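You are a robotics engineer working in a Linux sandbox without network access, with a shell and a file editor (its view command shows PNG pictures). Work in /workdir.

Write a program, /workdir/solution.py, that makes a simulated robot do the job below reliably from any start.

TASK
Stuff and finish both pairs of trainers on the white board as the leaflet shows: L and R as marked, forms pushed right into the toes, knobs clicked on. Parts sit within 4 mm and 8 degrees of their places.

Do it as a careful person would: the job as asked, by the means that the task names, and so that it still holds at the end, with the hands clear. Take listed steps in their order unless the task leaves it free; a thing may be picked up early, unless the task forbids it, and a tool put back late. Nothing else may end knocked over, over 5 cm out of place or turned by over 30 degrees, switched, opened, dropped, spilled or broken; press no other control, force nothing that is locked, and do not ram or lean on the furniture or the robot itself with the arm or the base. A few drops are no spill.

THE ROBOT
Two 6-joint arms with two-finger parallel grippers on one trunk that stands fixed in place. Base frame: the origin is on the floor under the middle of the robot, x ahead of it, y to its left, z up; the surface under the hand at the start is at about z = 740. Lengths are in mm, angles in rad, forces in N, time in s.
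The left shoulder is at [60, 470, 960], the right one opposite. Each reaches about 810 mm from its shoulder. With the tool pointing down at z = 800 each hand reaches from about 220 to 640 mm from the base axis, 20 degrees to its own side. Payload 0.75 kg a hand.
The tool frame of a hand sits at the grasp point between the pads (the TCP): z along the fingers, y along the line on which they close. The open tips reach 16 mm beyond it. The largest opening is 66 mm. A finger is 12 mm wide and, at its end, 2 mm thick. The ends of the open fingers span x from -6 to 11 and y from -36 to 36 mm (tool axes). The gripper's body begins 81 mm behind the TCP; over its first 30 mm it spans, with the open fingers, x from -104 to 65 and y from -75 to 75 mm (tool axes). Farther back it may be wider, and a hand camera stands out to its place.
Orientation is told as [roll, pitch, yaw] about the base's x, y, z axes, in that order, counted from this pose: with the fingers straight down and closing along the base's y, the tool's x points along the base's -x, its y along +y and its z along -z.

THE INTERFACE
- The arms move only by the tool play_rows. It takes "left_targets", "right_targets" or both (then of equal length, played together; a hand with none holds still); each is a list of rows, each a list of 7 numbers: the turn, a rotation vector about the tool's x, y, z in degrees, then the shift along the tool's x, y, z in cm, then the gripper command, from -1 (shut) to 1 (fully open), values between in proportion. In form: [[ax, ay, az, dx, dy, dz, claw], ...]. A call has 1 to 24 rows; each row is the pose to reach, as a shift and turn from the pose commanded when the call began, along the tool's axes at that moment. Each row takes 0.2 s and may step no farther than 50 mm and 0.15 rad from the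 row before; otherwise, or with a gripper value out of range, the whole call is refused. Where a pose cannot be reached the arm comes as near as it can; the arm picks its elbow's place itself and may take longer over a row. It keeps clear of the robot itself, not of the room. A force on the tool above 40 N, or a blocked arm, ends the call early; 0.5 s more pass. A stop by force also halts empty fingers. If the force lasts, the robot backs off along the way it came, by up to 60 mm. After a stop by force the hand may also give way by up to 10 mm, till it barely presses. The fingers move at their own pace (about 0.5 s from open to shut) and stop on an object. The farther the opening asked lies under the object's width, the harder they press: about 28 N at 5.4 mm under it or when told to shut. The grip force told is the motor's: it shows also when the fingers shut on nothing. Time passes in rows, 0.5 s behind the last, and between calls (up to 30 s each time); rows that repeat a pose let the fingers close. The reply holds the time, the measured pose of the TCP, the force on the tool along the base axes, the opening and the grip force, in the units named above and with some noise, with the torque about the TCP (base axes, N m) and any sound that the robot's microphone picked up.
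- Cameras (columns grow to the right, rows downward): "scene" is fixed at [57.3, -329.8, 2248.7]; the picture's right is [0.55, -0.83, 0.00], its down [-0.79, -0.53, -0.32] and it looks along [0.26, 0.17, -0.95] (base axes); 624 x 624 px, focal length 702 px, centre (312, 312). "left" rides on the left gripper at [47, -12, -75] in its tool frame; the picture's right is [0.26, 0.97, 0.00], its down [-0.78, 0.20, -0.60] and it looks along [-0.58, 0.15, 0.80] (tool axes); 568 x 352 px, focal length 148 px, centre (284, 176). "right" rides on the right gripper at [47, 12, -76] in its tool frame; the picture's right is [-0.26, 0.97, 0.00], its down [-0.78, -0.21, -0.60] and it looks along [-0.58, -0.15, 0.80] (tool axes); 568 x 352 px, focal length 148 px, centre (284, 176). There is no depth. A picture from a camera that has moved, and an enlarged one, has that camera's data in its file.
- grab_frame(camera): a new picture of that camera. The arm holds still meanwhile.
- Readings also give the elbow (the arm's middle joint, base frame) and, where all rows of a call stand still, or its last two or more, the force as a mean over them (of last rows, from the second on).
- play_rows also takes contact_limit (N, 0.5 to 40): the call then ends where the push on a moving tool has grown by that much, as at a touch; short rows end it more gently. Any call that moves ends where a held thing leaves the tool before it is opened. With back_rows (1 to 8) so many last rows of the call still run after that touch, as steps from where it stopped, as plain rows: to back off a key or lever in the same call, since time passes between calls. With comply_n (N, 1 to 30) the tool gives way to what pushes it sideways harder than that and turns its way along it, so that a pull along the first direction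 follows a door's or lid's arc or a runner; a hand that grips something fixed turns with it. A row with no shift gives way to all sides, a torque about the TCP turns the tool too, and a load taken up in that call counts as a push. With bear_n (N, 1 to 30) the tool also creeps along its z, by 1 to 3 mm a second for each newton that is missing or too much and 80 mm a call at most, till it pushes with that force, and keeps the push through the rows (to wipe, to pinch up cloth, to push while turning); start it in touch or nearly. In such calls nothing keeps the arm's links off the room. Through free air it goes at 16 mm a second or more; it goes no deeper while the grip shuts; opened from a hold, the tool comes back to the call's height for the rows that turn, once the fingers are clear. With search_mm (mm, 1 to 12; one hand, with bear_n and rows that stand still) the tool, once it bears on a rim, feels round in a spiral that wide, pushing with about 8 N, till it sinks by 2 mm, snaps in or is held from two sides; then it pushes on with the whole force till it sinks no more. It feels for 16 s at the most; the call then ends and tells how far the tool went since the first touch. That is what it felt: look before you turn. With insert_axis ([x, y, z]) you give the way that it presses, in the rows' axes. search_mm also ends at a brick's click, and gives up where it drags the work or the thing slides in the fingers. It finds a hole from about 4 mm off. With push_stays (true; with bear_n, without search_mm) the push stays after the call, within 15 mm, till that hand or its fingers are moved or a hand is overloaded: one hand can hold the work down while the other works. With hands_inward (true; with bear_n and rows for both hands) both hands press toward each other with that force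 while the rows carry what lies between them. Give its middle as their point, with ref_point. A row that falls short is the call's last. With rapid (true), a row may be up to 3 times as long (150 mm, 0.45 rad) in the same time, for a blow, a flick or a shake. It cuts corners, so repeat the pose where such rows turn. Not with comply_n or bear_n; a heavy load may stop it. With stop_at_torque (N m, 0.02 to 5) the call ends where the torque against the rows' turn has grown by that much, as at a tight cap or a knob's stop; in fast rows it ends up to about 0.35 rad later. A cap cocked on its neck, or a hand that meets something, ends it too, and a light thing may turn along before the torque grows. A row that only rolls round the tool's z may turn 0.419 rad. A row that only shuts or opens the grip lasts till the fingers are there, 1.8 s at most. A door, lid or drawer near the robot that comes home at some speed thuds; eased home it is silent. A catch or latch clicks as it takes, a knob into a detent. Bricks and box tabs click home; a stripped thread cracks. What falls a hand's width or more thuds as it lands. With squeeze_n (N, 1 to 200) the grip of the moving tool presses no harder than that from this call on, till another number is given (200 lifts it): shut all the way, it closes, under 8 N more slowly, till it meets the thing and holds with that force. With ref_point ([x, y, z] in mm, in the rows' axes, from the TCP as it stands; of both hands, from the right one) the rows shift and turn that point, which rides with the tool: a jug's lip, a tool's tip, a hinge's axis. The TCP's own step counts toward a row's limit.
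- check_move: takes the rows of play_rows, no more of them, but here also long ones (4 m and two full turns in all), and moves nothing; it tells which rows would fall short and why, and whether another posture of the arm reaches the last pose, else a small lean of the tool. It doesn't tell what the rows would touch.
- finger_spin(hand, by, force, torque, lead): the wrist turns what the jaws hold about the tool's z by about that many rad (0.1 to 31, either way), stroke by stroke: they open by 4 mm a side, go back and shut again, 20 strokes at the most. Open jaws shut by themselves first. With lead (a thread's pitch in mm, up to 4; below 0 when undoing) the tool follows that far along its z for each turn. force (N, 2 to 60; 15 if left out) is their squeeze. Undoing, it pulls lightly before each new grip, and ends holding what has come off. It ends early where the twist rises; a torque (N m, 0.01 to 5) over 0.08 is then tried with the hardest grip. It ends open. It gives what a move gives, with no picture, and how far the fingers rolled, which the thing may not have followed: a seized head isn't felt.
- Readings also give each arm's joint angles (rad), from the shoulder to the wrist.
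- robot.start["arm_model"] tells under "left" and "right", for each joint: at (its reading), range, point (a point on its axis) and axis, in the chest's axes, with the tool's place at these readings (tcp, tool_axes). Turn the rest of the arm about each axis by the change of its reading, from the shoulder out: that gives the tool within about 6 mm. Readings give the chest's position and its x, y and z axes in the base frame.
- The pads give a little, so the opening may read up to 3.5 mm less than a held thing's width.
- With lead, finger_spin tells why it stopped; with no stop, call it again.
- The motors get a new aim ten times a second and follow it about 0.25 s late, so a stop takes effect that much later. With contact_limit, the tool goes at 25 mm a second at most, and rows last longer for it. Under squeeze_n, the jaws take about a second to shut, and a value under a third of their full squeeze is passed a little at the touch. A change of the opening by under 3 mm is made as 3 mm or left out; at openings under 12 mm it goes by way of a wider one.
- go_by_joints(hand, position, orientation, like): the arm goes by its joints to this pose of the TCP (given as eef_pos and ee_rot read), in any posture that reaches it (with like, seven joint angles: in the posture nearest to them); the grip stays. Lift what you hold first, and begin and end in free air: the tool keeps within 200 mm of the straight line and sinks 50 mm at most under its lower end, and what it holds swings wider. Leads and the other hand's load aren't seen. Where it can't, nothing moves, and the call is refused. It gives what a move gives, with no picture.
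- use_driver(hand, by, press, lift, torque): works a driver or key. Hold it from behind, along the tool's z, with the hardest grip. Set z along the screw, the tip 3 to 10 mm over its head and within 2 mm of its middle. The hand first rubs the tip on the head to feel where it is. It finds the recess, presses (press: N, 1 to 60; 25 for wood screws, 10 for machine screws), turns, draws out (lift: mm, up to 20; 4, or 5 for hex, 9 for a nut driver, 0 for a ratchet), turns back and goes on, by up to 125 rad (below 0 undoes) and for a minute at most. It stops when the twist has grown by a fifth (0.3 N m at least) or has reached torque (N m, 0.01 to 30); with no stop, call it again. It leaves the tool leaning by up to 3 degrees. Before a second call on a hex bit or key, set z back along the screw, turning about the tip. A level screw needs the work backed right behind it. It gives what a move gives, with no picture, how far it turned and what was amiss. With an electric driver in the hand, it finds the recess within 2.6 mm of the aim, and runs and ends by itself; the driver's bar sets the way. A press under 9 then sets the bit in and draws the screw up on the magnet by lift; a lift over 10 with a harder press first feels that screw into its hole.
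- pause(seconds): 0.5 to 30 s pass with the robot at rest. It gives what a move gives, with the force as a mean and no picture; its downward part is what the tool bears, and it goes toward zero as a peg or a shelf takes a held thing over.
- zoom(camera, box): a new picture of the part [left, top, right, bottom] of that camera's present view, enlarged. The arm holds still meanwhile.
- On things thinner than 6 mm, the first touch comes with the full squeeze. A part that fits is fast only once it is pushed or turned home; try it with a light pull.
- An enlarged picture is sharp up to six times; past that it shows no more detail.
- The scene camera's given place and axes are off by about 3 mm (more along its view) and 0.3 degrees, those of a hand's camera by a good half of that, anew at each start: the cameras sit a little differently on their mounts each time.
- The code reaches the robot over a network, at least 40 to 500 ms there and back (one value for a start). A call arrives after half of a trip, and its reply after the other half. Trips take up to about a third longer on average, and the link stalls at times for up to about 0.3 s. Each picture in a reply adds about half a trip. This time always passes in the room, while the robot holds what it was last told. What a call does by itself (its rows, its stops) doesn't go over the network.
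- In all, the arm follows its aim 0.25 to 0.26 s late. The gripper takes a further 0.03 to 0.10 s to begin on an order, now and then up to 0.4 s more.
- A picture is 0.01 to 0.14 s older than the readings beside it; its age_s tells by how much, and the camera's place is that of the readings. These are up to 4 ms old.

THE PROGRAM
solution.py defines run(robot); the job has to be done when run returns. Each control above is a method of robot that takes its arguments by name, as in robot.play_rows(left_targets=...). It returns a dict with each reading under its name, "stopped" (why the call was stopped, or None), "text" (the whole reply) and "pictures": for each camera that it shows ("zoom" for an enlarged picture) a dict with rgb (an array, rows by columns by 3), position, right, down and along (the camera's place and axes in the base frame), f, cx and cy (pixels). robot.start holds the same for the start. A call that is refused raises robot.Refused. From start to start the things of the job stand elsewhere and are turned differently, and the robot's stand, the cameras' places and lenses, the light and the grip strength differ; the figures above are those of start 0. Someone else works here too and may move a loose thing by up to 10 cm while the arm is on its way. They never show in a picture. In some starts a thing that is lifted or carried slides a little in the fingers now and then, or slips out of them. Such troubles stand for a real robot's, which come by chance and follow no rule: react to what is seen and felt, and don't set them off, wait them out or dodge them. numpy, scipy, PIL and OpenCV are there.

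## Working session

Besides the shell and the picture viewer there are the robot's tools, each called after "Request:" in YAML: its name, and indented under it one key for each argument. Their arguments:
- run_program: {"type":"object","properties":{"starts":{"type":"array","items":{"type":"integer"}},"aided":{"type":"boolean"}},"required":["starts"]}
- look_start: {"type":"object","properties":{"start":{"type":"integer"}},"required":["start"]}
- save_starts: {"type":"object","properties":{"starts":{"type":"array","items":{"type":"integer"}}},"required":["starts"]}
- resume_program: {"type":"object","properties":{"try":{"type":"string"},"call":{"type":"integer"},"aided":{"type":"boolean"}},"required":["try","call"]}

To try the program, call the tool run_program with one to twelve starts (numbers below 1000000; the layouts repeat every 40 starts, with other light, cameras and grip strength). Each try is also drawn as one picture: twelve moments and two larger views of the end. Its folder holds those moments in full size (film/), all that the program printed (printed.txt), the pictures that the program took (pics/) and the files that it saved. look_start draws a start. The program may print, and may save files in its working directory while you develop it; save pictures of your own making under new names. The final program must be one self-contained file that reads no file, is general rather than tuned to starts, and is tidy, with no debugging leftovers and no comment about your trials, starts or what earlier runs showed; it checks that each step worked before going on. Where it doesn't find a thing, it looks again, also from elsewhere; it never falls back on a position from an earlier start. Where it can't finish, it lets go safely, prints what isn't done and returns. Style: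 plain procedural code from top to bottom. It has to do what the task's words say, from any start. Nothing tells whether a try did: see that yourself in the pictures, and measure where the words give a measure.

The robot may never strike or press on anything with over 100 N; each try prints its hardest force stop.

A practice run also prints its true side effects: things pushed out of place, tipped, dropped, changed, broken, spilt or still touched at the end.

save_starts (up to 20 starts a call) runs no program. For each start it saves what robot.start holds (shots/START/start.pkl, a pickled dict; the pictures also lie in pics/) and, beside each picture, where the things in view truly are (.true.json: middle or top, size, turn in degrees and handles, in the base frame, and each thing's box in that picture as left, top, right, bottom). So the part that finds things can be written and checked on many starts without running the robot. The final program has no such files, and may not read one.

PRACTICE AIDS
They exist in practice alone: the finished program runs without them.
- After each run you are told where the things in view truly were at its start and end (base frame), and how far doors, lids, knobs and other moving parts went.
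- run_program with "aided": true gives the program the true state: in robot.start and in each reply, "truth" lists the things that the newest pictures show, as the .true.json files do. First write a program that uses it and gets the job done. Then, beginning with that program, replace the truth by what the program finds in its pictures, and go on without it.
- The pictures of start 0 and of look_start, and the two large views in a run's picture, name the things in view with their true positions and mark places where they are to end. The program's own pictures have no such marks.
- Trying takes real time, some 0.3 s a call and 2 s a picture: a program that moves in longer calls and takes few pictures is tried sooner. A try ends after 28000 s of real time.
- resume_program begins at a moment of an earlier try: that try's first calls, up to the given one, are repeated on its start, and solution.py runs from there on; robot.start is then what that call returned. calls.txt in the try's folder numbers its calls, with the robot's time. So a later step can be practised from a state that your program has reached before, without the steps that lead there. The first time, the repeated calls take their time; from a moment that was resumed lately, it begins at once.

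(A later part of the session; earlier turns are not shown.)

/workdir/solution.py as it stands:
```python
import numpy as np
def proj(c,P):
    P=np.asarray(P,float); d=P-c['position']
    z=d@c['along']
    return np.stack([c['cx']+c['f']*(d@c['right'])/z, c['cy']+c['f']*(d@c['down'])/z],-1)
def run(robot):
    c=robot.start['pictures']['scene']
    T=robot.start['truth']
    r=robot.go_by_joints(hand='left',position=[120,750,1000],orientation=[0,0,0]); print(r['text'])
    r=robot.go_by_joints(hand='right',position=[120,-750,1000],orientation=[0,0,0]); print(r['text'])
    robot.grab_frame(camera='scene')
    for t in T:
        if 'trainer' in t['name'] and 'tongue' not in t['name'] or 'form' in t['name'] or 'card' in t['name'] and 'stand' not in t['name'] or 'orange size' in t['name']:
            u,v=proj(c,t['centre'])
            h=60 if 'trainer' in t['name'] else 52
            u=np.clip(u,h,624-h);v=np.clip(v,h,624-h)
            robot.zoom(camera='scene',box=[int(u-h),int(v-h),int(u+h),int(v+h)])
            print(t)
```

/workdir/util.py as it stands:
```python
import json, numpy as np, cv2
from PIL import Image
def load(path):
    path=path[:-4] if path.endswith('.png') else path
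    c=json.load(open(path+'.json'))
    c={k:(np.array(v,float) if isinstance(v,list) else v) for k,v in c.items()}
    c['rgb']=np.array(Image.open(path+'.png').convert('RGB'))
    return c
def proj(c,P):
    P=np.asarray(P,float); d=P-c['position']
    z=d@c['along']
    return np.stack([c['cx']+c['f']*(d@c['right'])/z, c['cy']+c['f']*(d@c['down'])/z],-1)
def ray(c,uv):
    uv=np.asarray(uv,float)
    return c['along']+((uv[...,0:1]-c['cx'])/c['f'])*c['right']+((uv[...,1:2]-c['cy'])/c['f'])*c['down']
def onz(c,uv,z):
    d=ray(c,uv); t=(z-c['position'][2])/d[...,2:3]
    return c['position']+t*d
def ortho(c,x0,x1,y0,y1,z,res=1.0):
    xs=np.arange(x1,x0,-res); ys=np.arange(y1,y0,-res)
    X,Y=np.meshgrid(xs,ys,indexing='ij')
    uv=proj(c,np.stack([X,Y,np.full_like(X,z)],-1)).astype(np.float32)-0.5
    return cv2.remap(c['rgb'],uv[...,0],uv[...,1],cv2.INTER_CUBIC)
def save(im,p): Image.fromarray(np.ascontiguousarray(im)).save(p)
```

Request:
run_program:
  starts: [4,16]
  aided: true

```text
start 4: the program ran to its end; ended at 11 s after 13 calls; force stops 0; side effects: none; picture: runs/004_start4/film.png
truly, at the start (base frame, mm): small black trainer middle [555.0, -238.0, 787.0], turned -92.0 degrees; small shoe form middle [279.0, 430.0, 756.0], turned 134.0 degrees; small black trainer middle [517.0, 418.0, 787.0], turned -78.0 degrees; small shoe form middle [322.0, 282.0, 756.0], turned 176.0 degrees; small orange trainer middle [518.0, 279.0, 787.0], turned -86.0 degrees; small shoe form middle [348.0, -262.0, 756.0], turned 30.0 degrees; small orange trainer middle [535.0, -459.0, 787.0], turned -37.0 degrees; small shoe form middle [346.0, -470.0, 756.0], turned 162.0 degrees; black size ring middle [324.0, -105.0, 747.0], turned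 1.0 degrees; orange size ring middle [315.0, -33.0, 747.0], turned 50.0 degrees; yellow lot card middle [312.0, -163.0, 782.0], turned -5.0 degrees; lacing knob middle [339.0, 122.0, 746.0], turned -93.0 degrees; lacing knob middle [312.0, 194.0, 746.0], turned 67.0 degrees; lacing knob middle [335.0, 60.0, 746.0], turned 130.0 degrees; lacing knob middle [283.0, 55.0, 746.0], turned -167.0 degrees; card stand middle [312.0, -163.0, 749.0], turned -5.0 degrees
truly, at the end (base frame, mm): small black trainer middle [555.0, -238.0, 787.0], turned -92.0 degrees; small shoe form middle [279.0, 430.0, 756.0], turned 134.0 degrees; small black trainer middle [517.0, 418.0, 787.0], turned -78.0 degrees; small shoe form middle [322.0, 282.0, 756.0], turned 176.0 degrees; small orange trainer middle [518.0, 279.0, 787.0], turned -86.0 degrees; small shoe form middle [348.0, -262.0, 756.0], turned 30.0 degrees; small orange trainer middle [535.0, -459.0, 787.0], turned -37.0 degrees; small shoe form middle [346.0, -470.0, 756.0], turned 162.0 degrees; black size ring middle [324.0, -105.0, 747.0], turned 1.0 degrees; orange size ring middle [315.0, -33.0, 747.0], turned 50.0 degrees; yellow lot card middle [312.0, -163.0, 782.0], turned -5.0 degrees; lacing knob middle [339.0, 122.0, 746.0], turned -93.0 degrees; lacing knob middle [312.0, 194.0, 746.0], turned 67.0 degrees; lacing knob middle [335.0, 60.0, 746.0], turned 130.0 degrees; lacing knob middle [283.0, 55.0, 746.0], turned -167.0 degrees
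2]
right_ft_force: [-0.1, -0.6, 0.4]
right_wrist_torque: [0.1, -0.04, 0.02]
right_gripper_width: 66.1
right_grip_force: 0.1
right_joint angles: [0.738, 0.246, 0.0, 1.428, -0.002, 1.477, 0.737]
right_elbow: [157.0, -382.0, 1236.0]
chest position: [0.1, 0.1, 960.0]
chest axes: [[1.0, 0.0, 0.0], [0.0, 1.0, 0.0], [0.0, 0.0, 1.0]]
clock: 6.9
left_eef_pos: [121.2, 749.7, 993.3]
left_ee_rot: [-0.03, 0.007, 0.002]
left_ft_force: [2.7, 8.8, 2.5]
left_wrist_torque: [-0.34, 0.01, 0.02]
left_gripper_width: 66.1
left_grip_force: 0.1
left_joint angles: [-1.356, -0.192, 0.0, 2.007, 0.0, 1.356, -1.354]
left_elbow: [60.0, 470.9, 1265.8]
right_eef_pos: [121.1, -750.0, 992.1]
right_ee_rot: [0.028, 0.007, 0.0]
right_ft_force: [3.2, -12.7, 3.4]
right_wrist_torque: [0.4, 0.1, -0.02]
right_gripper_width: 66.1
right_grip_force: 0.0
right_joint angles: [-1.356, -0.19, 0.0, 2.011, -0.002, 1.351, -1.356]
right_elbow: [60.2, -472.0, 1266.0]
chest position: [0.1, 0.1, 960.0]
chest axes: [[1.0, -0.0001, 0.0], [0.0001, 1.0, 0.0], [0.0, 0.0, 1.0]]
{'name': 'small black trainer', 'centre': [555.0, -238.0, 787.0], 'size': [81.0, 222.0, 94.0], 'yaw': -92.0, 'tilt': 0, 'foot_top_z': [740.0, 834.0]}
{'name': 'small shoe form', 'centre': [279.0, 430.0, 756.0], 'size': [57.0, 102.0, 32.0], 'yaw': 134.0, 'tilt': 0, 'foot_top_z': [740.0, 772.0]}
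{'name': 'small black trainer', 'centre': [517.0, 418.0, 787.0], 'size': [81.0, 222.0, 94.0], 'yaw': -78.0, 'tilt': 0, 'foot_top_z': [740.0, 834.0]}
{'name': 'small shoe form', 'centre': [322.0, 282.0, 756.0], 'size': [57.0, 102.0, 32.0], 'yaw': 176.0, 'tilt': 0, 'foot_top_z': [740.0, 772.0]}
{'name': 'small orange trainer', 'centre': [518.0, 279.0, 787.0], 'size': [81.0, 222.0, 94.0], 'yaw': -86.0, 'tilt': 0, 'foot_top_z': [740.0, 834.0]}
{'name': 'small shoe form', 'centre': [348.0, -262.0, 756.0], 'size': [57.0, 102.0, 32.0], 'yaw': 30.0, 'tilt': 0, 'foot_top_z': [740.0, 772.0]}
{'name': 'small orange trainer', 'centre': [535.0, -459.0, 787.0], 'size': [81.0, 222.0, 94.0], 'yaw': -37.0, 'tilt': 0, 'foot_top_z': [740.0, 834.0]}
{'name': 'small shoe form', 'centre': [346.0, -470.0, 756.0], 'size': [57.0, 102.0, 32.0], 'yaw': 162.0, 'tilt': 0, 'foot_top_z': [740.0, 772.0]}
{'name': 'orange size ring', 'centre': [315.0, -33.0, 747.0], 'size': [27.0, 26.0, 14.0], 'yaw': 50.0, 'tilt': 0, 'foot_top_z': [740.0, 754.0]}
{'name': 'yellow lot card', 'centre': [312.0, -163.0, 782.0], 'size': [50.0, 3.0, 75.0], 'yaw': -5.0, 'tilt': 0, 'foot_top_z': [745.0, 820.0]}

start 16: the program ran to its end; ended at 13 s after 13 calls; force stops 0; side effects: none; picture: runs/004_start16/film.png
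truly, at the start (base frame, mm): small black trainer middle [690.0, -251.0, 787.0], turned -99.0 degrees; small shoe form middle [434.0, 490.0, 756.0], turned -134.0 degrees; small black trainer middle [629.0, 483.0, 787.0], turned -141.0 degrees; small shoe form middle [414.0, 316.0, 756.0], turned 162.0 degrees; small orange trainer middle [587.0, 310.0, 787.0], turned -88.0 degrees; small shoe form middle [435.0, -254.0, 756.0], turned -5.0 degrees; small orange trainer middle [708.0, -416.0, 787.0], turned -71.0 degrees; small shoe form middle [458.0, -485.0, 756.0], turned 168.0 degrees; black size ring middle [433.0, 20.0, 747.0], turned 137.0 degrees; orange size ring middle [439.0, -51.0, 747.0], turned 152.0 degrees; yellow lot card middle [407.0, -115.0, 782.0], turned -17.0 degrees; lacing knob middle [390.0, 210.0, 746.0], turned 117.0 degrees; lacing knob middle [444.0, 164.0, 746.0], turned 15.0 degrees; lacing knob middle [432.0, 97.0, 746.0], turned -61.0 degrees; lacing knob middle [381.0, 24.0, 746.0], turned -91.0 degrees; card stand middle [407.0, -115.0, 749.0], turned -17.0 degrees
truly, at the end (base frame, mm): small black trainer middle [690.0, -251.0, 787.0], turned -99.0 degrees; small shoe form middle [434.0, 490.0, 756.0], turned -134.0 degrees; small black trainer middle [629.0, 483.0, 787.0], turned -141.0 degrees; small shoe form middle [414.0, 316.0, 756.0], turned 162.0 degrees; small orange trainer middle [587.0, 310.0, 787.0], turned -88.0 degrees; small shoe form middle [435.0, -254.0, 756.0], turned -5.0 degrees; small orange trainer middle [708.0, -416.0, 787.0], turned -71.0 degrees; small shoe form middle [458.0, -485.0, 756.0], turned 168.0 degrees; black size ring middle [433.0, 20.0, 747.0], turned 137.0 degrees; orange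 size ring middle [439.0, -51.0, 747.0], turned 152.0 degrees; yellow lot card middle [407.0, -115.0, 782.0], turned -17.0 degrees; lacing knob middle [390.0, 210.0, 746.0], turned 117.0 degrees; lacing knob middle [444.0, 164.0, 746.0], turned 15.0 degrees; lacing knob middle [432.0, 97.0, 746.0], turned -61.0 degrees; lacing knob middle [381.0, 24.0, 746.0], turned -91.0 degrees
rce: [0.4, -0.3, -0.3]
right_wrist_torque: [0.13, -0.04, 0.01]
right_gripper_width: 66.0
right_grip_force: 0.1
right_joint angles: [0.726, 0.213, 0.0, 1.536, 0.0, 1.407, 0.724]
right_elbow: [150.9, -389.0, 1241.1]
chest position: [-0.1, -0.1, 960.1]
chest axes: [[1.0, 0.0001, 0.0], [-0.0001, 1.0, 0.0], [0.0, 0.0, 1.0]]
clock: 6.9
left_eef_pos: [120.5, 750.3, 992.1]
left_ee_rot: [-0.03, 0.01, -0.002]
left_ft_force: [3.1, 10.1, 0.2]
left_wrist_torque: [-0.18, 0.13, 0.0]
left_gripper_width: 66.0
left_grip_force: 0.1
left_joint angles: [-1.356, -0.188, 0.0, 2.009, -0.005, 1.353, -1.356]
left_elbow: [60.2, 472.0, 1266.0]
right_eef_pos: [121.5, -751.2, 993.1]
right_ee_rot: [0.026, 0.005, 0.002]
right_ft_force: [3.3, -12.7, 3.0]
right_wrist_torque: [0.19, 0.03, -0.07]
right_gripper_width: 66.0
right_grip_force: 0.2
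right_joint angles: [-1.354, -0.188, 0.0, 2.005, -0.002, 1.353, -1.356]
right_elbow: [60.1, -472.3, 1265.9]
chest position: [-0.1, -0.1, 960.1]
chest axes: [[1.0, 0.0, 0.0], [0.0, 1.0, 0.0], [0.0, 0.0, 1.0]]
{'name': 'small black trainer', 'centre': [690.0, -251.0, 787.0], 'size': [81.0, 222.0, 94.0], 'yaw': -99.0, 'tilt': 0, 'foot_top_z': [740.0, 834.0]}
{'name': 'small shoe form', 'centre': [434.0, 490.0, 756.0], 'size': [57.0, 102.0, 32.0], 'yaw': -134.0, 'tilt': 0, 'foot_top_z': [740.0, 772.0]}
{'name': 'small black trainer', 'centre': [629.0, 483.0, 787.0], 'size': [81.0, 222.0, 94.0], 'yaw': -141.0, 'tilt': 0, 'foot_top_z': [740.0, 834.0]}
{'name': 'small shoe form', 'centre': [414.0, 316.0, 756.0], 'size': [57.0, 102.0, 32.0], 'yaw': 162.0, 'tilt': 0, 'foot_top_z': [740.0, 772.0]}
{'name': 'small orange trainer', 'centre': [587.0, 310.0, 787.0], 'size': [81.0, 222.0, 94.0], 'yaw': -88.0, 'tilt': 0, 'foot_top_z': [740.0, 834.0]}
{'name': 'small shoe form', 'centre': [435.0, -254.0, 756.0], 'size': [57.0, 102.0, 32.0], 'yaw': -5.0, 'tilt': 0, 'foot_top_z': [740.0, 772.0]}
{'name': 'small orange trainer', 'centre': [708.0, -416.0, 787.0], 'size': [81.0, 222.0, 94.0], 'yaw': -71.0, 'tilt': 0, 'foot_top_z': [740.0, 834.0]}
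{'name': 'small shoe form', 'centre': [458.0, -485.0, 756.0], 'size': [57.0, 102.0, 32.0], 'yaw': 168.0, 'tilt': 0, 'foot_top_z': [740.0, 772.0]}
{'name': 'orange size ring', 'centre': [439.0, -51.0, 747.0], 'size': [27.0, 26.0, 14.0], 'yaw': 152.0, 'tilt': 0, 'foot_top_z': [740.0, 754.0]}
{'name': 'yellow lot card', 'centre': [407.0, -115.0, 782.0], 'size': [50.0, 3.0, 75.0], 'yaw': -17.0, 'tilt': 0, 'foot_top_z': [745.0, 820.0]}
```

```bash
cd /workdir; ls runs/004_start4/pics; cat runs/004_start4/calls.txt; cat >> util.py <<'EOF'
import glob
def sheet(paths,out,n=2,scale=1.0,gamma=1.0):
    ims=[np.array(Image.open(p).convert('RGB')) if isinstance(p,str) else p for p in paths]
    if scale!=1: ims=[cv2.resize(i,None,fx=scale,fy=scale,interpolation=cv2.INTER_AREA if scale<1 else cv2.INTER_CUBIC) for i in ims]
    H=max(i.shape[0] for i in ims);W=max(i.shape[1] for i in ims)
    m=(len(ims)+n-1)//n
    o=np.zeros((H*m,W*n,3),np.uint8)
    for k,i in enumerate(ims): o[k//n*H:k//n*H+i.shape[0],k%n*W:k%n*W+i.shape[1]]=i
    if gamma!=1: o=(255*(o/255.)**gamma).astype(np.uint8)
    save(o,out)
EOF
python3 - <<'EOF'
from util import *
a=sorted(glob.glob('runs/004_start4/pics/*zoom.png'));b=sorted(glob.glob('runs/004_start16/pics/*zoom.png'))
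sheet([a[4],a[6],b[4],b[6]],'w/a.png',2,gamma=0.7)
sheet([a[1],a[3],a[9],b[3]],'w/b.png',2,gamma=0.6)
EOF
```

```text
000_left.json
000_left.png
000_right.json
000_right.png
000_scene.json
000_scene.png
004_scene.json
004_scene.png
005_zoom.json
005_zoom.png
006_zoom.json
006_zoom.png
007_zoom.json
007_zoom.png
008_zoom.json
008_zoom.png
009_zoom.json
009_zoom.png
010_zoom.json
010_zoom.png
011_zoom.json
011_zoom.png
012_zoom.json
012_zoom.png
013_zoom.json
013_zoom.png
014_zoom.json
014_zoom.png
1 3.6 s go_by_joints
2 6.9 s go_by_joints
3 7.1 s grab_frame
4 7.5 s zoom
5 7.9 s zoom
6 8.3 s zoom
7 8.7 s zoom
8 9.1 s zoom
9 9.5 s zoom
10 9.9 s zoom
11 10.3 s zoom
12 10.7 s zoom
13 11.1 s zoom
```

View /workdir/w/a.png

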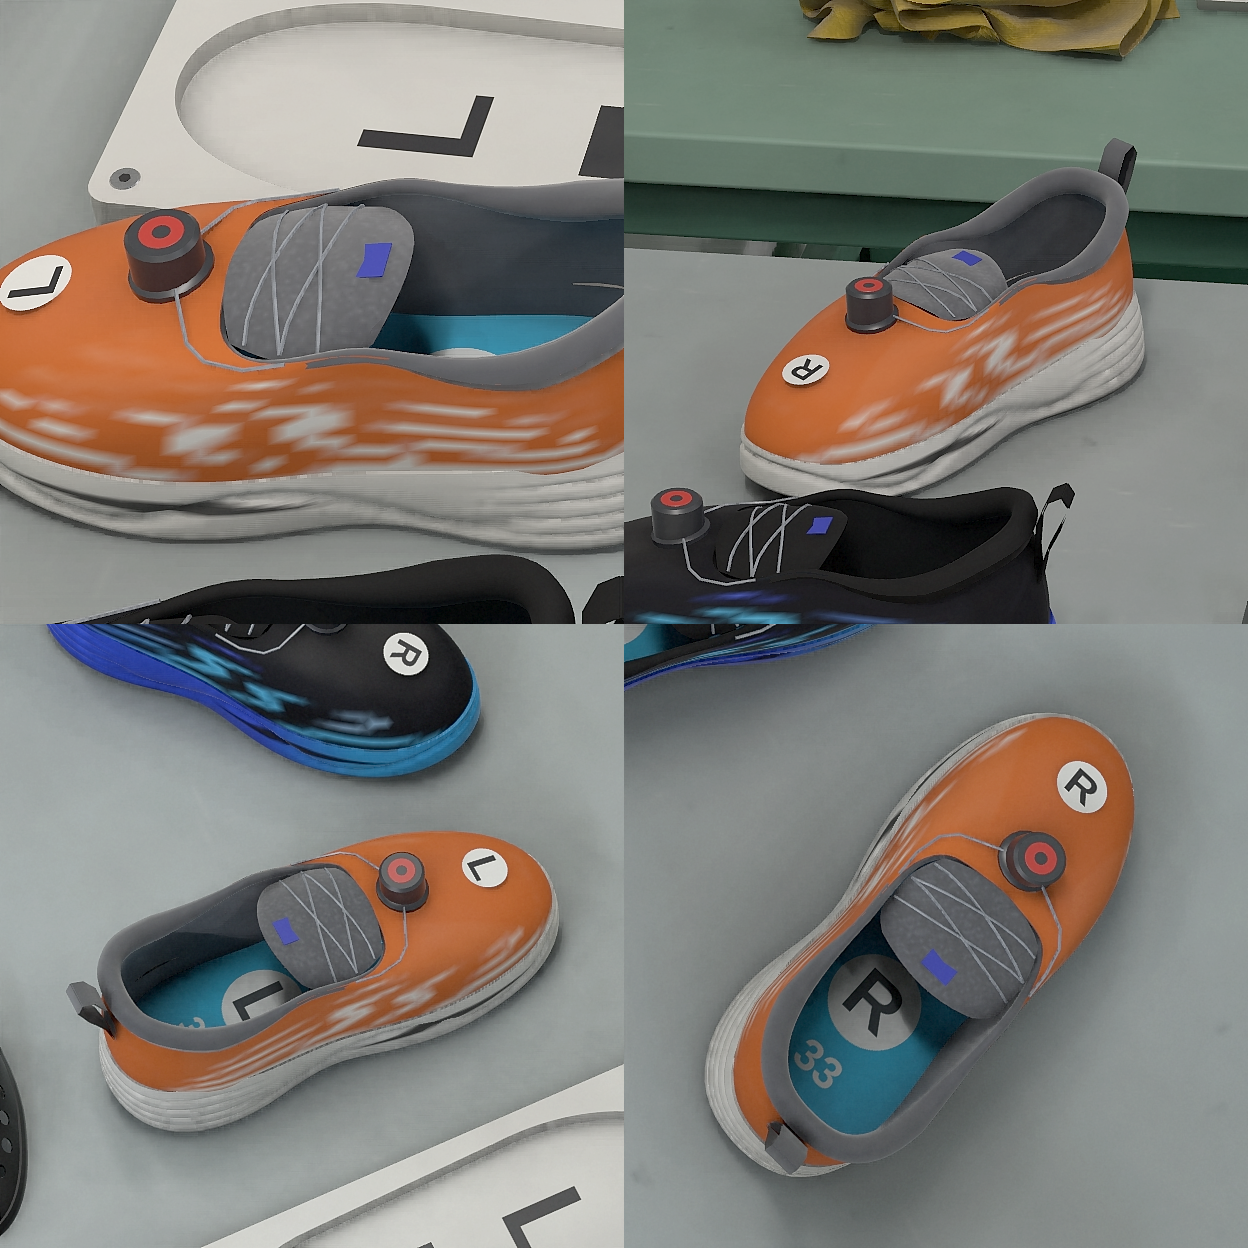

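View /workdir/w/b.png

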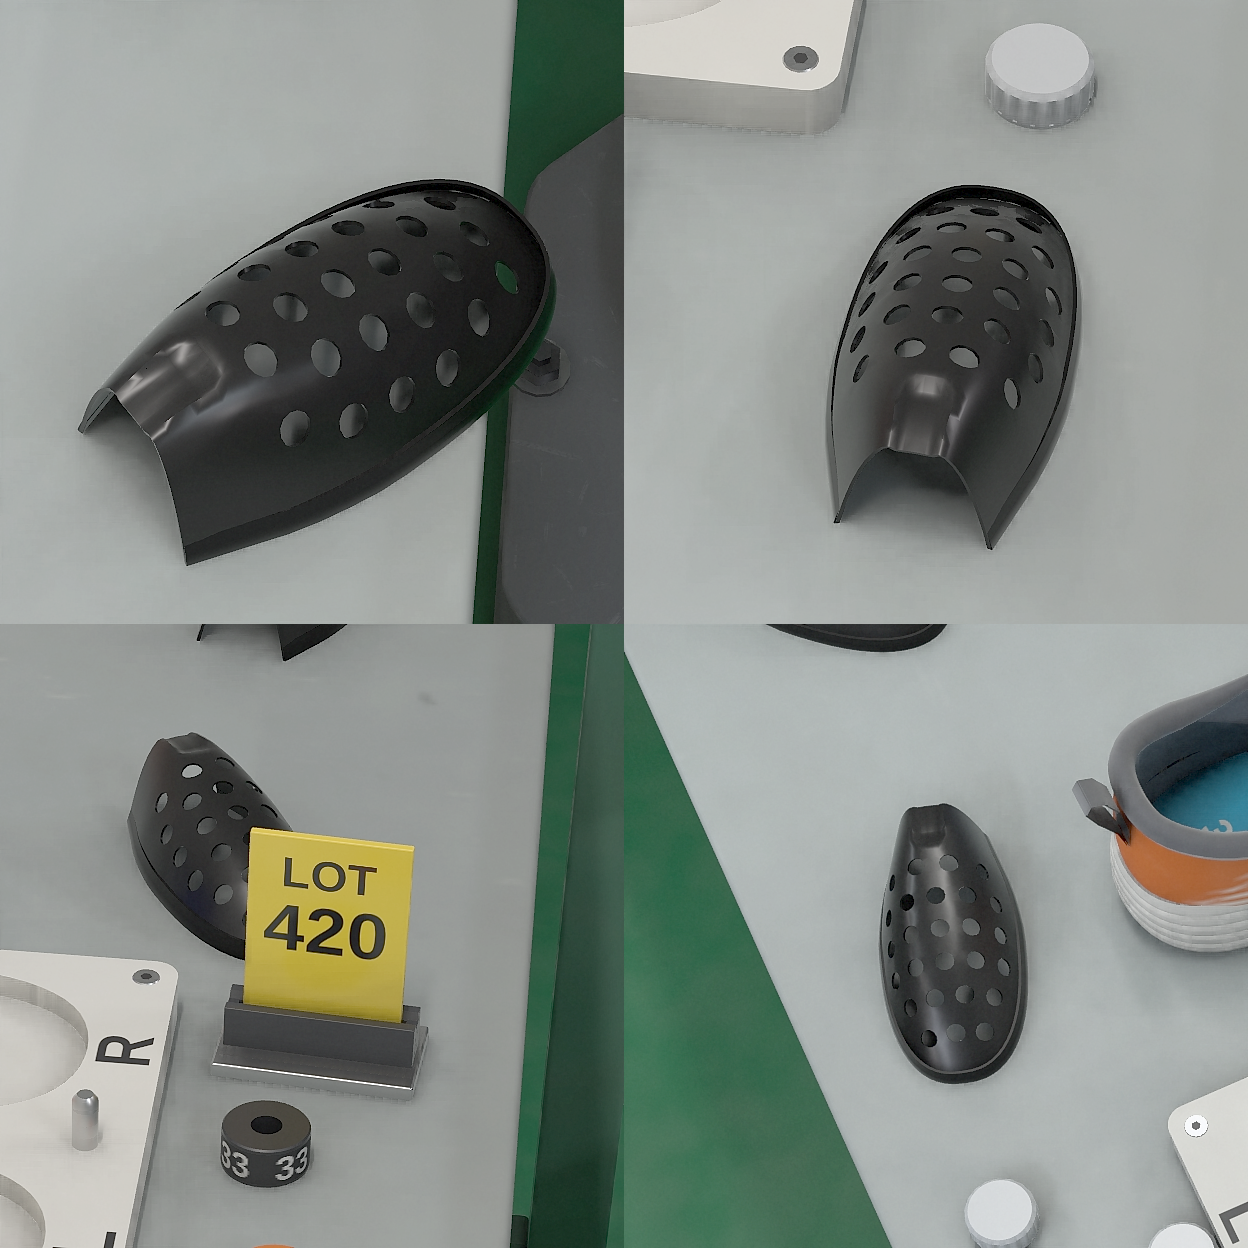

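```bash
cd /workdir; cat > lib0.py <<'EOF'
import numpy as np, cv2, time, pickle
from scipy.spatial.transform import Rotation as Rot
LOG=open('log.txt','w')
def log(*a):
    print(*a,file=LOG); LOG.flush()
np.set_printoptions(precision=2,suppress=True,linewidth=160)
def rx(a): return Rot.from_rotvec([a,0,0]).as_matrix()
def ry(a): return Rot.from_rotvec([0,a,0]).as_matrix()
def rz(a): return Rot.from_rotvec([0,0,a]).as_matrix()
DOWN=np.diag([-1.,1,-1])
SIDE={'left':-1,'right':1}
def pose(R,p):
    T=np.eye(4);T[:3,:3]=R;T[:3,3]=p;return T
def inv(T): return pose(T[:3,:3].T,-T[:3,:3].T@T[:3,3])
def rv(R): return Rot.from_matrix(R[:3,:3]).as_rotvec()
def shoulder(h): return np.array([60.,-470.*SIDE[h],960.])
def fk(h,q):
    s=SIDE[h];A=rz(s*q[0]);B=A@ry(q[1]);C=B@ry(q[3])
    R=C@rz(s*q[4])@ry(q[5])@rz(s*q[6])
    return pose(R,shoulder(h)+B@[60,0,300]+C@[0,0,300]+R@[0,0,199.8])
LO=np.array([-3.054,-1.815,0,0.035,-3.054,-1.833,-3.054]);HI=np.array([3.054,1.222,0,3.107,3.054,2.199,3.054])
def ik(h,T):
    s=SIDE[h];w=T[:3,3]-199.8*T[:3,2]-shoulder(h);d=np.linalg.norm(w);L=np.hypot(60,300);o=np.arctan2(60,300)
    if d>605 or d<60: return None
    az=np.arctan2(w[1],w[0]);bend=np.arccos((d*d-L*L-9e4)/(600*L))
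    q1=np.arctan2(np.hypot(w[0],w[1]),w[2])-np.arctan2(300*np.sin(bend),L+300*np.cos(bend))-o
    M=(rz(az)@ry(q1+bend+o)).T@T[:3,:3]
    q=np.array([s*az,q1,0,bend+o,s*np.arctan2(M[1,2],M[0,2]),np.arccos(np.clip(M[2,2],-1,1)),s*np.arctan2(M[2,1],-M[2,0])])
    return q if (q>=LO).all() and (q<=HI).all() else None
def proj(c,P):
    P=np.asarray(P,float); d=P-c['position']
    z=d@c['along']
    return np.stack([c['cx']+c['f']*(d@c['right'])/z, c['cy']+c['f']*(d@c['down'])/z],-1)
def read(r,h): return pose(Rot.from_euler('xyz',r[h+'_ee_rot']).as_matrix()@DOWN,r[h+'_eef_pos'])
class S: pass
def init(robot):
    S.robot=robot;S.last=robot.start;S.cmd={h:read(robot.start,h) for h in SIDE};S.claw={h:1. for h in SIDE}
def between(A,B,t): return pose(A[:3,:3]@Rot.from_rotvec(t*rv(A[:3,:3].T@B[:3,:3])).as_matrix(),A[:3,3]+t*(B[:3,3]-A[:3,3]))
def line(A,B,step=30,turn=0.12):
    n=max(1,int(np.ceil(max(np.linalg.norm(B[:3,3]-A[:3,3])/step,np.linalg.norm(rv(inv(A)@B))/turn))))
    return [between(A,B,(i+1)/n) for i in range(n)]
def play(h,path,claw=None,**kw):
    if claw is not None: S.claw[h]=claw
    for i in range(0,len(path),24):
        rows=[]
        for T in path[i:i+24]:
            D=inv(S.cmd[h])@T
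            rows.append([*map(float,np.degrees(rv(D))),*map(float,D[:3,3]/10),float(S.claw[h])])
        before=S.cmd[h][:3,3]-read(S.last,h)[:3,3]
        r=S.last=S.robot.play_rows(**{h+'_targets':rows},**kw)
        if r['stopped']:
            log('STOP',r['stopped']); S.cmd[h]=read(r,h); S.cmd[h][:3,3]+=before; return r
        S.cmd[h]=path[i:i+24][-1].copy()
    return r
def move(h,T,step=30,turn=0.12,**kw): return play(h,line(S.cmd[h],T,step,turn),**kw)
def jump(h,T):
    q=ik(h,T)
    r=S.last=S.robot.go_by_joints(hand=h,position=list(map(float,T[:3,3])),orientation=list(map(float,Rot.from_matrix(T[:3,:3]@DOWN).as_euler('xyz'))),like=list(map(float,q)))
    S.cmd[h]=T.copy();return r
def tool(p,yaw=0,tilt=0,az=0):
    "yaw of the closing frame, then leaned by tilt so the fingers point toward azimuth az (degrees)"
    yaw,tilt,az=np.radians([yaw,tilt,az])
    return pose(rz(az)@ry(-tilt)@rz(yaw-az)@DOWN,p)
def err(h):
    M=read(S.last,h);C=S.cmd[h]
    return np.r_[M[:3,3]-C[:3,3],np.degrees(rv(M[:3,:3]@C[:3,:3].T))]
EOF
cat > exp.py <<'EOF'
def run(robot):
    init(robot)
    t=time.time()
    jump('left',tool([120,750,1000]));log('jump',time.time()-t);t=time.time()
    jump('right',tool([120,-750,1000]));log(err('left'),err('right'))
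    c=robot.grab_frame(camera='scene')['pictures']['scene'];log('grab',time.time()-t);t=time.time()
    T=robot.start['truth']
    k=np.mean([x['centre'] for x in T if 'knob' in x['name']],0)
    u,v=proj(c,[k[0]+190,k[1]-75,755])
    h=int(c['f']*270/np.linalg.norm(c['position']-k))
    robot.zoom(camera='scene',box=[int(u-h),int(v-h),int(u+h),int(v+h)]);log('zoom',time.time()-t);t=time.time()
    h='left'
    jump(h,tool([400,200,950],-35,20,-35));log(err(h),fk(h,S.last[h+'_joint angles'])-read(S.last,h))
    log(robot.check_move(left_targets=[[0,0,0,0,0,5,1],[0,0,0,-40,0,5,1]])['text'])
    for d in ([0,0,-30],[0,0,30],[30,0,0],[-30,0,0],[2,0,0],[2,0,0],[2,0,0],[2,0,0],[-2,0,0],[-2,0,0],[-2,0,0],[-2,0,0],[0,2,0],[0,2,0],[0,2,0],[0,2,0],[0,-2,0],[0,-2,0],[0,-2,0],[0,-2,0],[0,0,2],[0,0,2],[0,0,2],[0,0,2],[0,0,-2],[0,0,-2],[0,0,-2],[0,0,-2]):
        t=time.time();P=S.cmd[h].copy();P[:3,3]+=d
        r=move(h,P);log(d,r['left_eef_pos'],err(h),r['left_ft_force'],r['clock'],list(r['pictures']),round(time.time()-t,2))
    log(r['text'])
    r=robot.pause(seconds=2);log(r['text'])
    r=robot.zoom(camera='left',box=[184,76,384,276]);log(r['text'],r['pictures']['zoom']['rgb'].shape)
    r=robot.zoom(camera='left',box=[142,0,426,176]);log(r['text'],r['pictures']['zoom']['rgb'].shape)
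    r=robot.grab_frame(camera='left');log(r['text'])
EOF
cat lib0.py exp.py > solution.py
```

```text
(no output)
```

Request:
run_program:
  starts: [6]
  aided: true

```text
start 6: the program ran to its end; ended at 34 s after 38 calls; force stops 0; side effects: none; picture: runs/005_start6/film.png
truly, at the start (base frame, mm): small black trainer middle [584.0, -252.0, 787.0], turned -90.0 degrees; small shoe form middle [455.0, 475.0, 756.0], turned -19.0 degrees; small black trainer middle [639.0, 444.0, 787.0], turned -107.0 degrees; small shoe form middle [420.0, 271.0, 756.0], turned 177.0 degrees; small orange trainer middle [586.0, 282.0, 787.0], turned -93.0 degrees; small shoe form middle [409.0, -289.0, 756.0], turned 1.0 degrees; small orange trainer middle [609.0, -479.0, 787.0], turned -120.0 degrees; small shoe form middle [422.0, -424.0, 756.0], turned -20.0 degrees; black size ring middle [398.0, -86.0, 747.0], turned 142.0 degrees; orange size ring middle [433.0, -30.0, 747.0], turned -113.0 degrees; yellow lot card middle [401.0, -145.0, 782.0], turned 0.0 degrees; lacing knob middle [412.0, 177.0, 746.0], turned -155.0 degrees; lacing knob middle [402.0, 128.0, 746.0], turned -93.0 degrees; lacing knob middle [429.0, 73.0, 746.0], turned -141.0 degrees; lacing knob middle [404.0, 23.0, 746.0], turned -97.0 degrees; card stand middle [401.0, -145.0, 749.0], turned 0.0 degrees
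truly, at the end (base frame, mm): small black trainer middle [584.0, -252.0, 787.0], turned -90.0 degrees; small shoe form middle [455.0, 475.0, 756.0], turned -19.0 degrees; small black trainer middle [639.0, 444.0, 787.0], turned -107.0 degrees; small shoe form middle [420.0, 271.0, 756.0], turned 177.0 degrees; small orange trainer middle [586.0, 282.0, 787.0], turned -93.0 degrees; small shoe form middle [409.0, -289.0, 756.0], turned 1.0 degrees; small orange trainer middle [609.0, -479.0, 787.0], turned -120.0 degrees; small shoe form middle [422.0, -424.0, 756.0], turned -20.0 degrees; black size ring middle [398.0, -86.0, 747.0], turned 142.0 degrees; orange size ring middle [433.0, -30.0, 747.0], turned -113.0 degrees; yellow lot card middle [401.0, -145.0, 782.0], turned 0.0 degrees; lacing knob middle [412.0, 177.0, 746.0], turned -155.0 degrees; lacing knob middle [402.0, 128.0, 746.0], turned -93.0 degrees; lacing knob middle [429.0, 73.0, 746.0], turned -141.0 degrees; lacing knob middle [404.0, 23.0, 746.0], turned -97.0 degrees; small orange left trainer tongue middle [589.0, 282.0, 805.0], turned to 0.0 degrees (shut -40.0, open 75.0)
truly, parts that move: small orange left trainer tongue turns from -40 (shut) to 75 (open) degrees: 0 at the start, 0 to 0 on the way, 0 at the end
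```

```bash
cd /workdir; d=$(ls -d runs/* | tail -1); ls $d $d/pics; cat $d/log.txt
```

```text
runs/005_start6:
calls.txt
film
film.png
log.txt
pics
printed.txt
solution.py

runs/005_start6/pics:
000_left.json
000_left.png
000_right.json
000_right.png
000_scene.json
000_scene.png
004_scene.json
004_scene.png
005_zoom.json
005_zoom.png
042_zoom.json
042_zoom.png
043_zoom.json
043_zoom.png
044_left.json
044_left.png
jump 4.312898635864258
[ 0.4  -0.3  -7.7  -1.49  0.4   0.18] [ 1.2  -0.6  -7.1   1.49  0.29  0.05]
grab 7.934732913970947
zoom 2.0039942264556885
[-3.5   4.3  -6.7   0.89  0.99  0.05] [[ 0.    0.    0.   -0.07]
 [ 0.   -0.    0.   -0.24]
 [ 0.    0.   -0.    0.2 ]
 [ 0.    0.    0.    0.  ]]
left hand would fall short: row 2 (row 2: the arm is stretched; short by 196.0 mm and 0.0 rad; no clear posture reaches the last pose from here)
[0, 0, -30] [399.7, 201.3, 919.8] [-0.3   1.3  -0.2   0.47  0.3  -0.04] [1.6, -0.7, 5.3] 10.5 [] 0.78
[0, 0, 30] [397.2, 203.3, 928.6] [ -2.8    3.3  -21.4    1.76   1.85   0.12] [0.9, 0.3, -7.8] 11.2 [] 0.76
[30, 0, 0] [425.6, 201.4, 942.7] [-4.4   1.4  -7.3   0.73  0.47 -0.18] [-9.1, 6.6, -2.3] 12.0 [] 0.68
[-30, 0, 0] [398.8, 201.0, 934.5] [ -1.2    1.   -15.5    1.54   1.72   0.08] [11.3, -8.2, 0.0] 12.8 [] 1.25
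[2, 0, 0] [397.9, 201.5, 933.9] [ -4.1    1.5  -16.1    1.54   1.72  -0.03] [4.4, -5.0, -3.6] 13.5 [] 0.64
[2, 0, 0] [398.6, 202.0, 934.5] [ -5.4    2.   -15.5    1.63   1.66  -0.05] [-3.1, 1.5, -5.6] 14.3 [] 0.64
[2, 0, 0] [401.3, 201.5, 936.9] [ -4.7    1.5  -13.1    1.4    1.33  -0.05] [-5.1, 3.4, -4.6] 15.1 [] 0.63
[2, 0, 0] [404.1, 200.9, 939.5] [ -3.9    0.9  -10.5    1.1    0.91  -0.05] [-8.2, 4.0, -4.3] 15.8 [] 0.64
[-2, 0, 0] [404.2, 200.9, 939.6] [ -1.8    0.9  -10.4    1.01   0.97  -0.08] [-0.6, 0.9, -1.3] 16.6 [] 0.71
[-2, 0, 0] [404.0, 200.7, 939.6] [  0.     0.7  -10.4    1.01   0.97  -0.03] [4.3, -2.4, 0.4] 17.4 [] 0.66
[-2, 0, 0] [402.0, 200.4, 938.3] [  0.     0.4  -11.7    1.11   1.11  -0.03] [9.1, -4.9, 0.8] 18.1 [] 1.31
[-2, 0, 0] [399.9, 200.6, 936.4] [ -0.1    0.6  -13.6    1.31   1.4   -0.03] [11.0, -7.3, 0.1] 18.9 [] 0.7
[0, 2, 0] [398.3, 202.2, 934.6] [ -1.7    0.2  -15.4    1.54   1.72  -0.09] [10.5, -10.1, -0.1] 19.7 [] 0.69
[0, 2, 0] [397.7, 204.0, 934.1] [ -2.3    0.   -15.9    1.63   1.66  -0.05] [10.6, -9.6, -0.3] 20.4 [] 0.61
[0, 2, 0] [397.4, 205.3, 934.6] [ -2.6   -0.7  -15.4    1.63   1.66  -0.05] [10.5, -9.7, -0.2] 21.2 [] 0.64
[0, 2, 0] [397.7, 207.4, 935.8] [ -2.3   -0.6  -14.2    1.53   1.52  -0.11] [10.5, -10.0, -0.3] 22.0 [] 0.72
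[0, -2, 0] [397.6, 207.5, 935.8] [ -2.4    1.5  -14.2    1.53   1.52  -0.11] [6.6, -5.3, -1.0] 22.7 [] 0.71
[0, -2, 0] [397.6, 207.5, 935.9] [ -2.4    3.5  -14.1    1.5    1.47   0.01] [1.7, -0.8, -2.9] 23.5 [] 1.4
[0, -2, 0] [396.9, 205.5, 936.5] [ -3.1    3.5  -13.5    1.38   1.49  -0.03] [-3.1, 4.1, -4.7] 24.3 [] 0.74
[0, -2, 0] [396.4, 203.7, 937.4] [ -3.6    3.7  -12.6    1.24   1.3    0.03] [-5.2, 4.1, -3.5] 25.0 [] 0.72
[0, 0, 2] [396.8, 203.5, 938.8] [ -3.2    3.5  -13.2    1.31   1.4    0.03] [-3.9, 3.6, -5.5] 25.8 [] 0.7
[0, 0, 2] [397.0, 203.1, 940.3] [ -3.     3.1  -13.7    1.31   1.4    0.03] [-3.4, 3.8, -5.3] 26.6 [] 0.94
[0, 0, 2] [397.2, 202.9, 941.4] [ -2.8    2.9  -14.6    1.34   1.44  -0.03] [-2.8, 3.9, -6.4] 27.4 [] 0.9
[0, 0, 2] [397.8, 202.0, 943.3] [ -2.2    2.   -14.7    1.31   1.4    0.03] [-3.4, 3.0, -6.2] 28.2 [] 2.7
[0, 0, -2] [397.9, 201.9, 943.6] [ -2.1    1.9  -12.4    1.31   1.4    0.03] [0.7, -0.2, -4.2] 28.9 [] 1.71
[0, 0, -2] [398.6, 201.4, 944.0] [ -1.4    1.4  -10.     1.15   1.16  -0.03] [1.3, -1.4, 0.8] 29.7 [] 1.04
[0, 0, -2] [399.4, 200.7, 944.2] [-0.6   0.7  -7.8   0.98  0.93 -0.03] [6.8, -4.4, 2.4] 30.5 [] 0.99
[0, 0, -2] [399.6, 200.6, 943.9] [-0.4   0.6  -6.1   0.76  0.8  -0.07] [5.7, -4.6, 3.8] 31.2 [] 1.21
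clock: 31.2
left_eef_pos: [399.6, 200.6, 943.9]
left_ee_rot: [0.003, -0.33, -0.613]
left_ft_force: [5.7, -4.6, 3.8]
left_wrist_torque: [0.18, 0.31, 0.05]
left_gripper_width: 65.9
left_grip_force: 0.1
left_joint angles: [0.682, 0.115, 0.0, 1.862, -0.037, 0.838, 0.091]
left_elbow: [131.9, 410.9, 1250.9]
right_eef_pos: [120.2, -749.2, 993.0]
right_ee_rot: [0.023, 0.003, -0.002]
right_ft_force: [2.0, -4.8, -0.2]
right_wrist_torque: [0.08, 0.01, -0.06]
right_gripper_width: 65.9
right_grip_force: 0.0
right_joint angles: [-1.36, -0.199, 0.0, 2.014, 0.0, 1.349, -1.36]
right_elbow: [60.1, -469.1, 1266.1]
left joints allow a turn about the tool's z of: [3.142, -2.967]
chest position: [0.0, 0.0, 960.1]
chest axes: [[1.0, 0.0, 0.0], [0.0, 1.0, 0.0], [0.0, 0.0, 1.0]]
clock: 33.8
left_eef_pos: [399.3, 200.8, 943.4]
left_ee_rot: [0.003, -0.328, -0.613]
left_ft_force: [5.1, -3.1, 2.7]
left_mean force: [4.46, -3.64, 3.08]
left_wrist_torque: [0.14, 0.27, 0.02]
left_gripper_width: 65.9
left_grip_force: 0.1
left_joint angles: [0.682, 0.115, 0.0, 1.864, -0.037, 0.836, 0.091]
left_elbow: [131.9, 410.9, 1250.9]
right_eef_pos: [120.2, -749.1, 993.1]
right_ee_rot: [0.023, 0.003, -0.002]
right_ft_force: [1.4, -4.4, 0.2]
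right_mean force: [1.31, -4.79, -0.95]
right_wrist_torque: [0.03, -0.02, -0.04]
right_gripper_width: 65.9
right_grip_force: 0.0
right_joint angles: [-1.36, -0.199, 0.0, 2.014, 0.0, 1.347, -1.36]
right_elbow: [60.1, -469.1, 1266.1]
chest position: [0.0, 0.0, 960.1]
chest axes: [[1.0, 0.0, 0.0], [0.0, 1.0, 0.0], [0.0, 0.0, 1.0]]
1.76 times; it has an f, cx and cy of its own (352, 568, 3)
2.00 times; it has an f, cx and cy of its own (352, 568, 3)
taken
```

```bash
cd /workdir; python3 - <<'EOF'
from util import *
d='runs/005_start6/pics/'
sheet([d+'005_zoom.png',np.vstack([load(d+'044_left')['rgb'],load(d+'043_zoom')['rgb']])],'w/a.png',2)
print(open(d+'043_zoom.json').read(),open(d+'042_zoom.json').read(),open(d+'005_zoom.json').read())
EOF
```

```text
{"position": [336.6, 230.8, 998.6], "right": [0.357, 0.9308, -0.0782], "down": [0.5596, -0.1461, 0.8158], "along": [0.748, -0.3349, -0.573], "f": 295.9, "cx": 284.0, "cy": 352.0, "age_s": 0.05} {"position": [336.6, 230.8, 998.7], "right": [0.357, 0.9308, -0.0782], "down": [0.5596, -0.1461, 0.8158], "along": [0.748, -0.335, -0.573], "f": 260.4, "cx": 284.0, "cy": 176.0, "age_s": 0.051} {"position": [289.3, -87.6, 1968.6], "right": [0.1849, -0.9828, 0.0], "down": [-0.9648, -0.1816, -0.19], "along": [0.1868, 0.0351, -0.9818], "f": 1445.2, "cx": 373.3, "cy": 417.9, "age_s": 0.048}
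```

View /workdir/w/a.png

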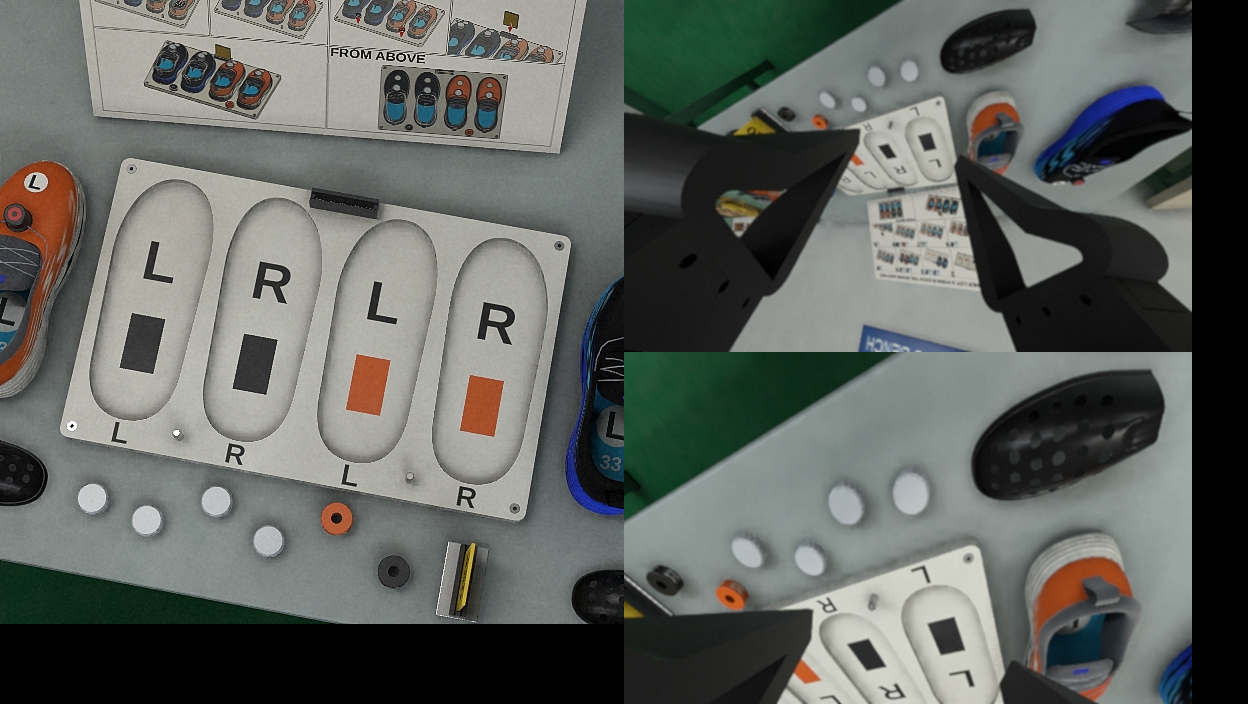

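```bash
cd /workdir; cat > exp.py <<'EOF'
def run(robot):
    init(robot)
    jump('left',tool([120,750,1000]))
    jump('right',tool([120,-750,1000]))
    c=robot.start['pictures']['scene']
    T=robot.start['truth']
    r=robot.grab_frame(camera='scene'); T=r['truth']; D={'truth':T,'scene':[],'hand':[],'model':robot.start['arm_model']}
    def zoom(P,size):
        u,v=proj(c,P);h=max(52,int(c['f']*size/np.linalg.norm(c['position']-P)))
        u=np.clip(u,h,624-h);v=np.clip(v,h,624-h)
        D['scene'].append(robot.zoom(camera='scene',box=[int(u-h),int(v-h),int(u+h),int(v+h)])['pictures']['zoom'])
    k=np.mean([x['centre'] for x in T if 'knob' in x['name']],0)
    tr=[x for x in T if x['name'].endswith('trainer')]
    mid=np.array([k[0]+190,(tr[0]['centre'][1]+tr[2]['centre'][1])/2,755])
    zoom(mid-[20,0,0],280)
    for dx in(-80,80):
        for dy in(-110,110): zoom(mid+[dx,dy,0],125)
    for t in tr: zoom(np.array(t['centre']),125)
    rng=np.random.default_rng(1)
    for h in SIDE:
        s=SIDE[h];n=0
        while n<14:
            p=mid+[rng.uniform(-190,20),-s*rng.uniform(-30,200),rng.uniform(110,200)]
            az=np.degrees(np.arctan2(*(p-shoulder(h))[[1,0]]))
            P=tool(p,az+rng.uniform(-100,100) if n%3 else rng.uniform(-180,180),rng.uniform(0,55),az+rng.uniform(-35,35))
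            q=ik(h,P)
            if q is None or q[3]<0.6 or q[5]<0.3: continue
            cam=P[:3,3]+P[:3,:3]@[47,12*s,-75];al=P[:3,:3]@[-0.25,-0.1*s,0.96]
            d=mid-cam
            if d@al/np.linalg.norm(d)<0.9: continue
            n+=1
            try: r=jump(h,P)
            except robot.Refused as e: log(e);continue
            z=robot.zoom(camera=h,box=[114,0,454,211])['pictures']['zoom']
            D['hand'].append((h,P,{k:v for k,v in r.items() if k not in('text','truth')},z))
            log(h,q,err(h))
        jump(h,tool([120,-s*750,1000]))
    pickle.dump(D,open('data.pkl','wb'))
EOF
cat lib0.py exp.py > solution.py
```

```text
(no output)
```

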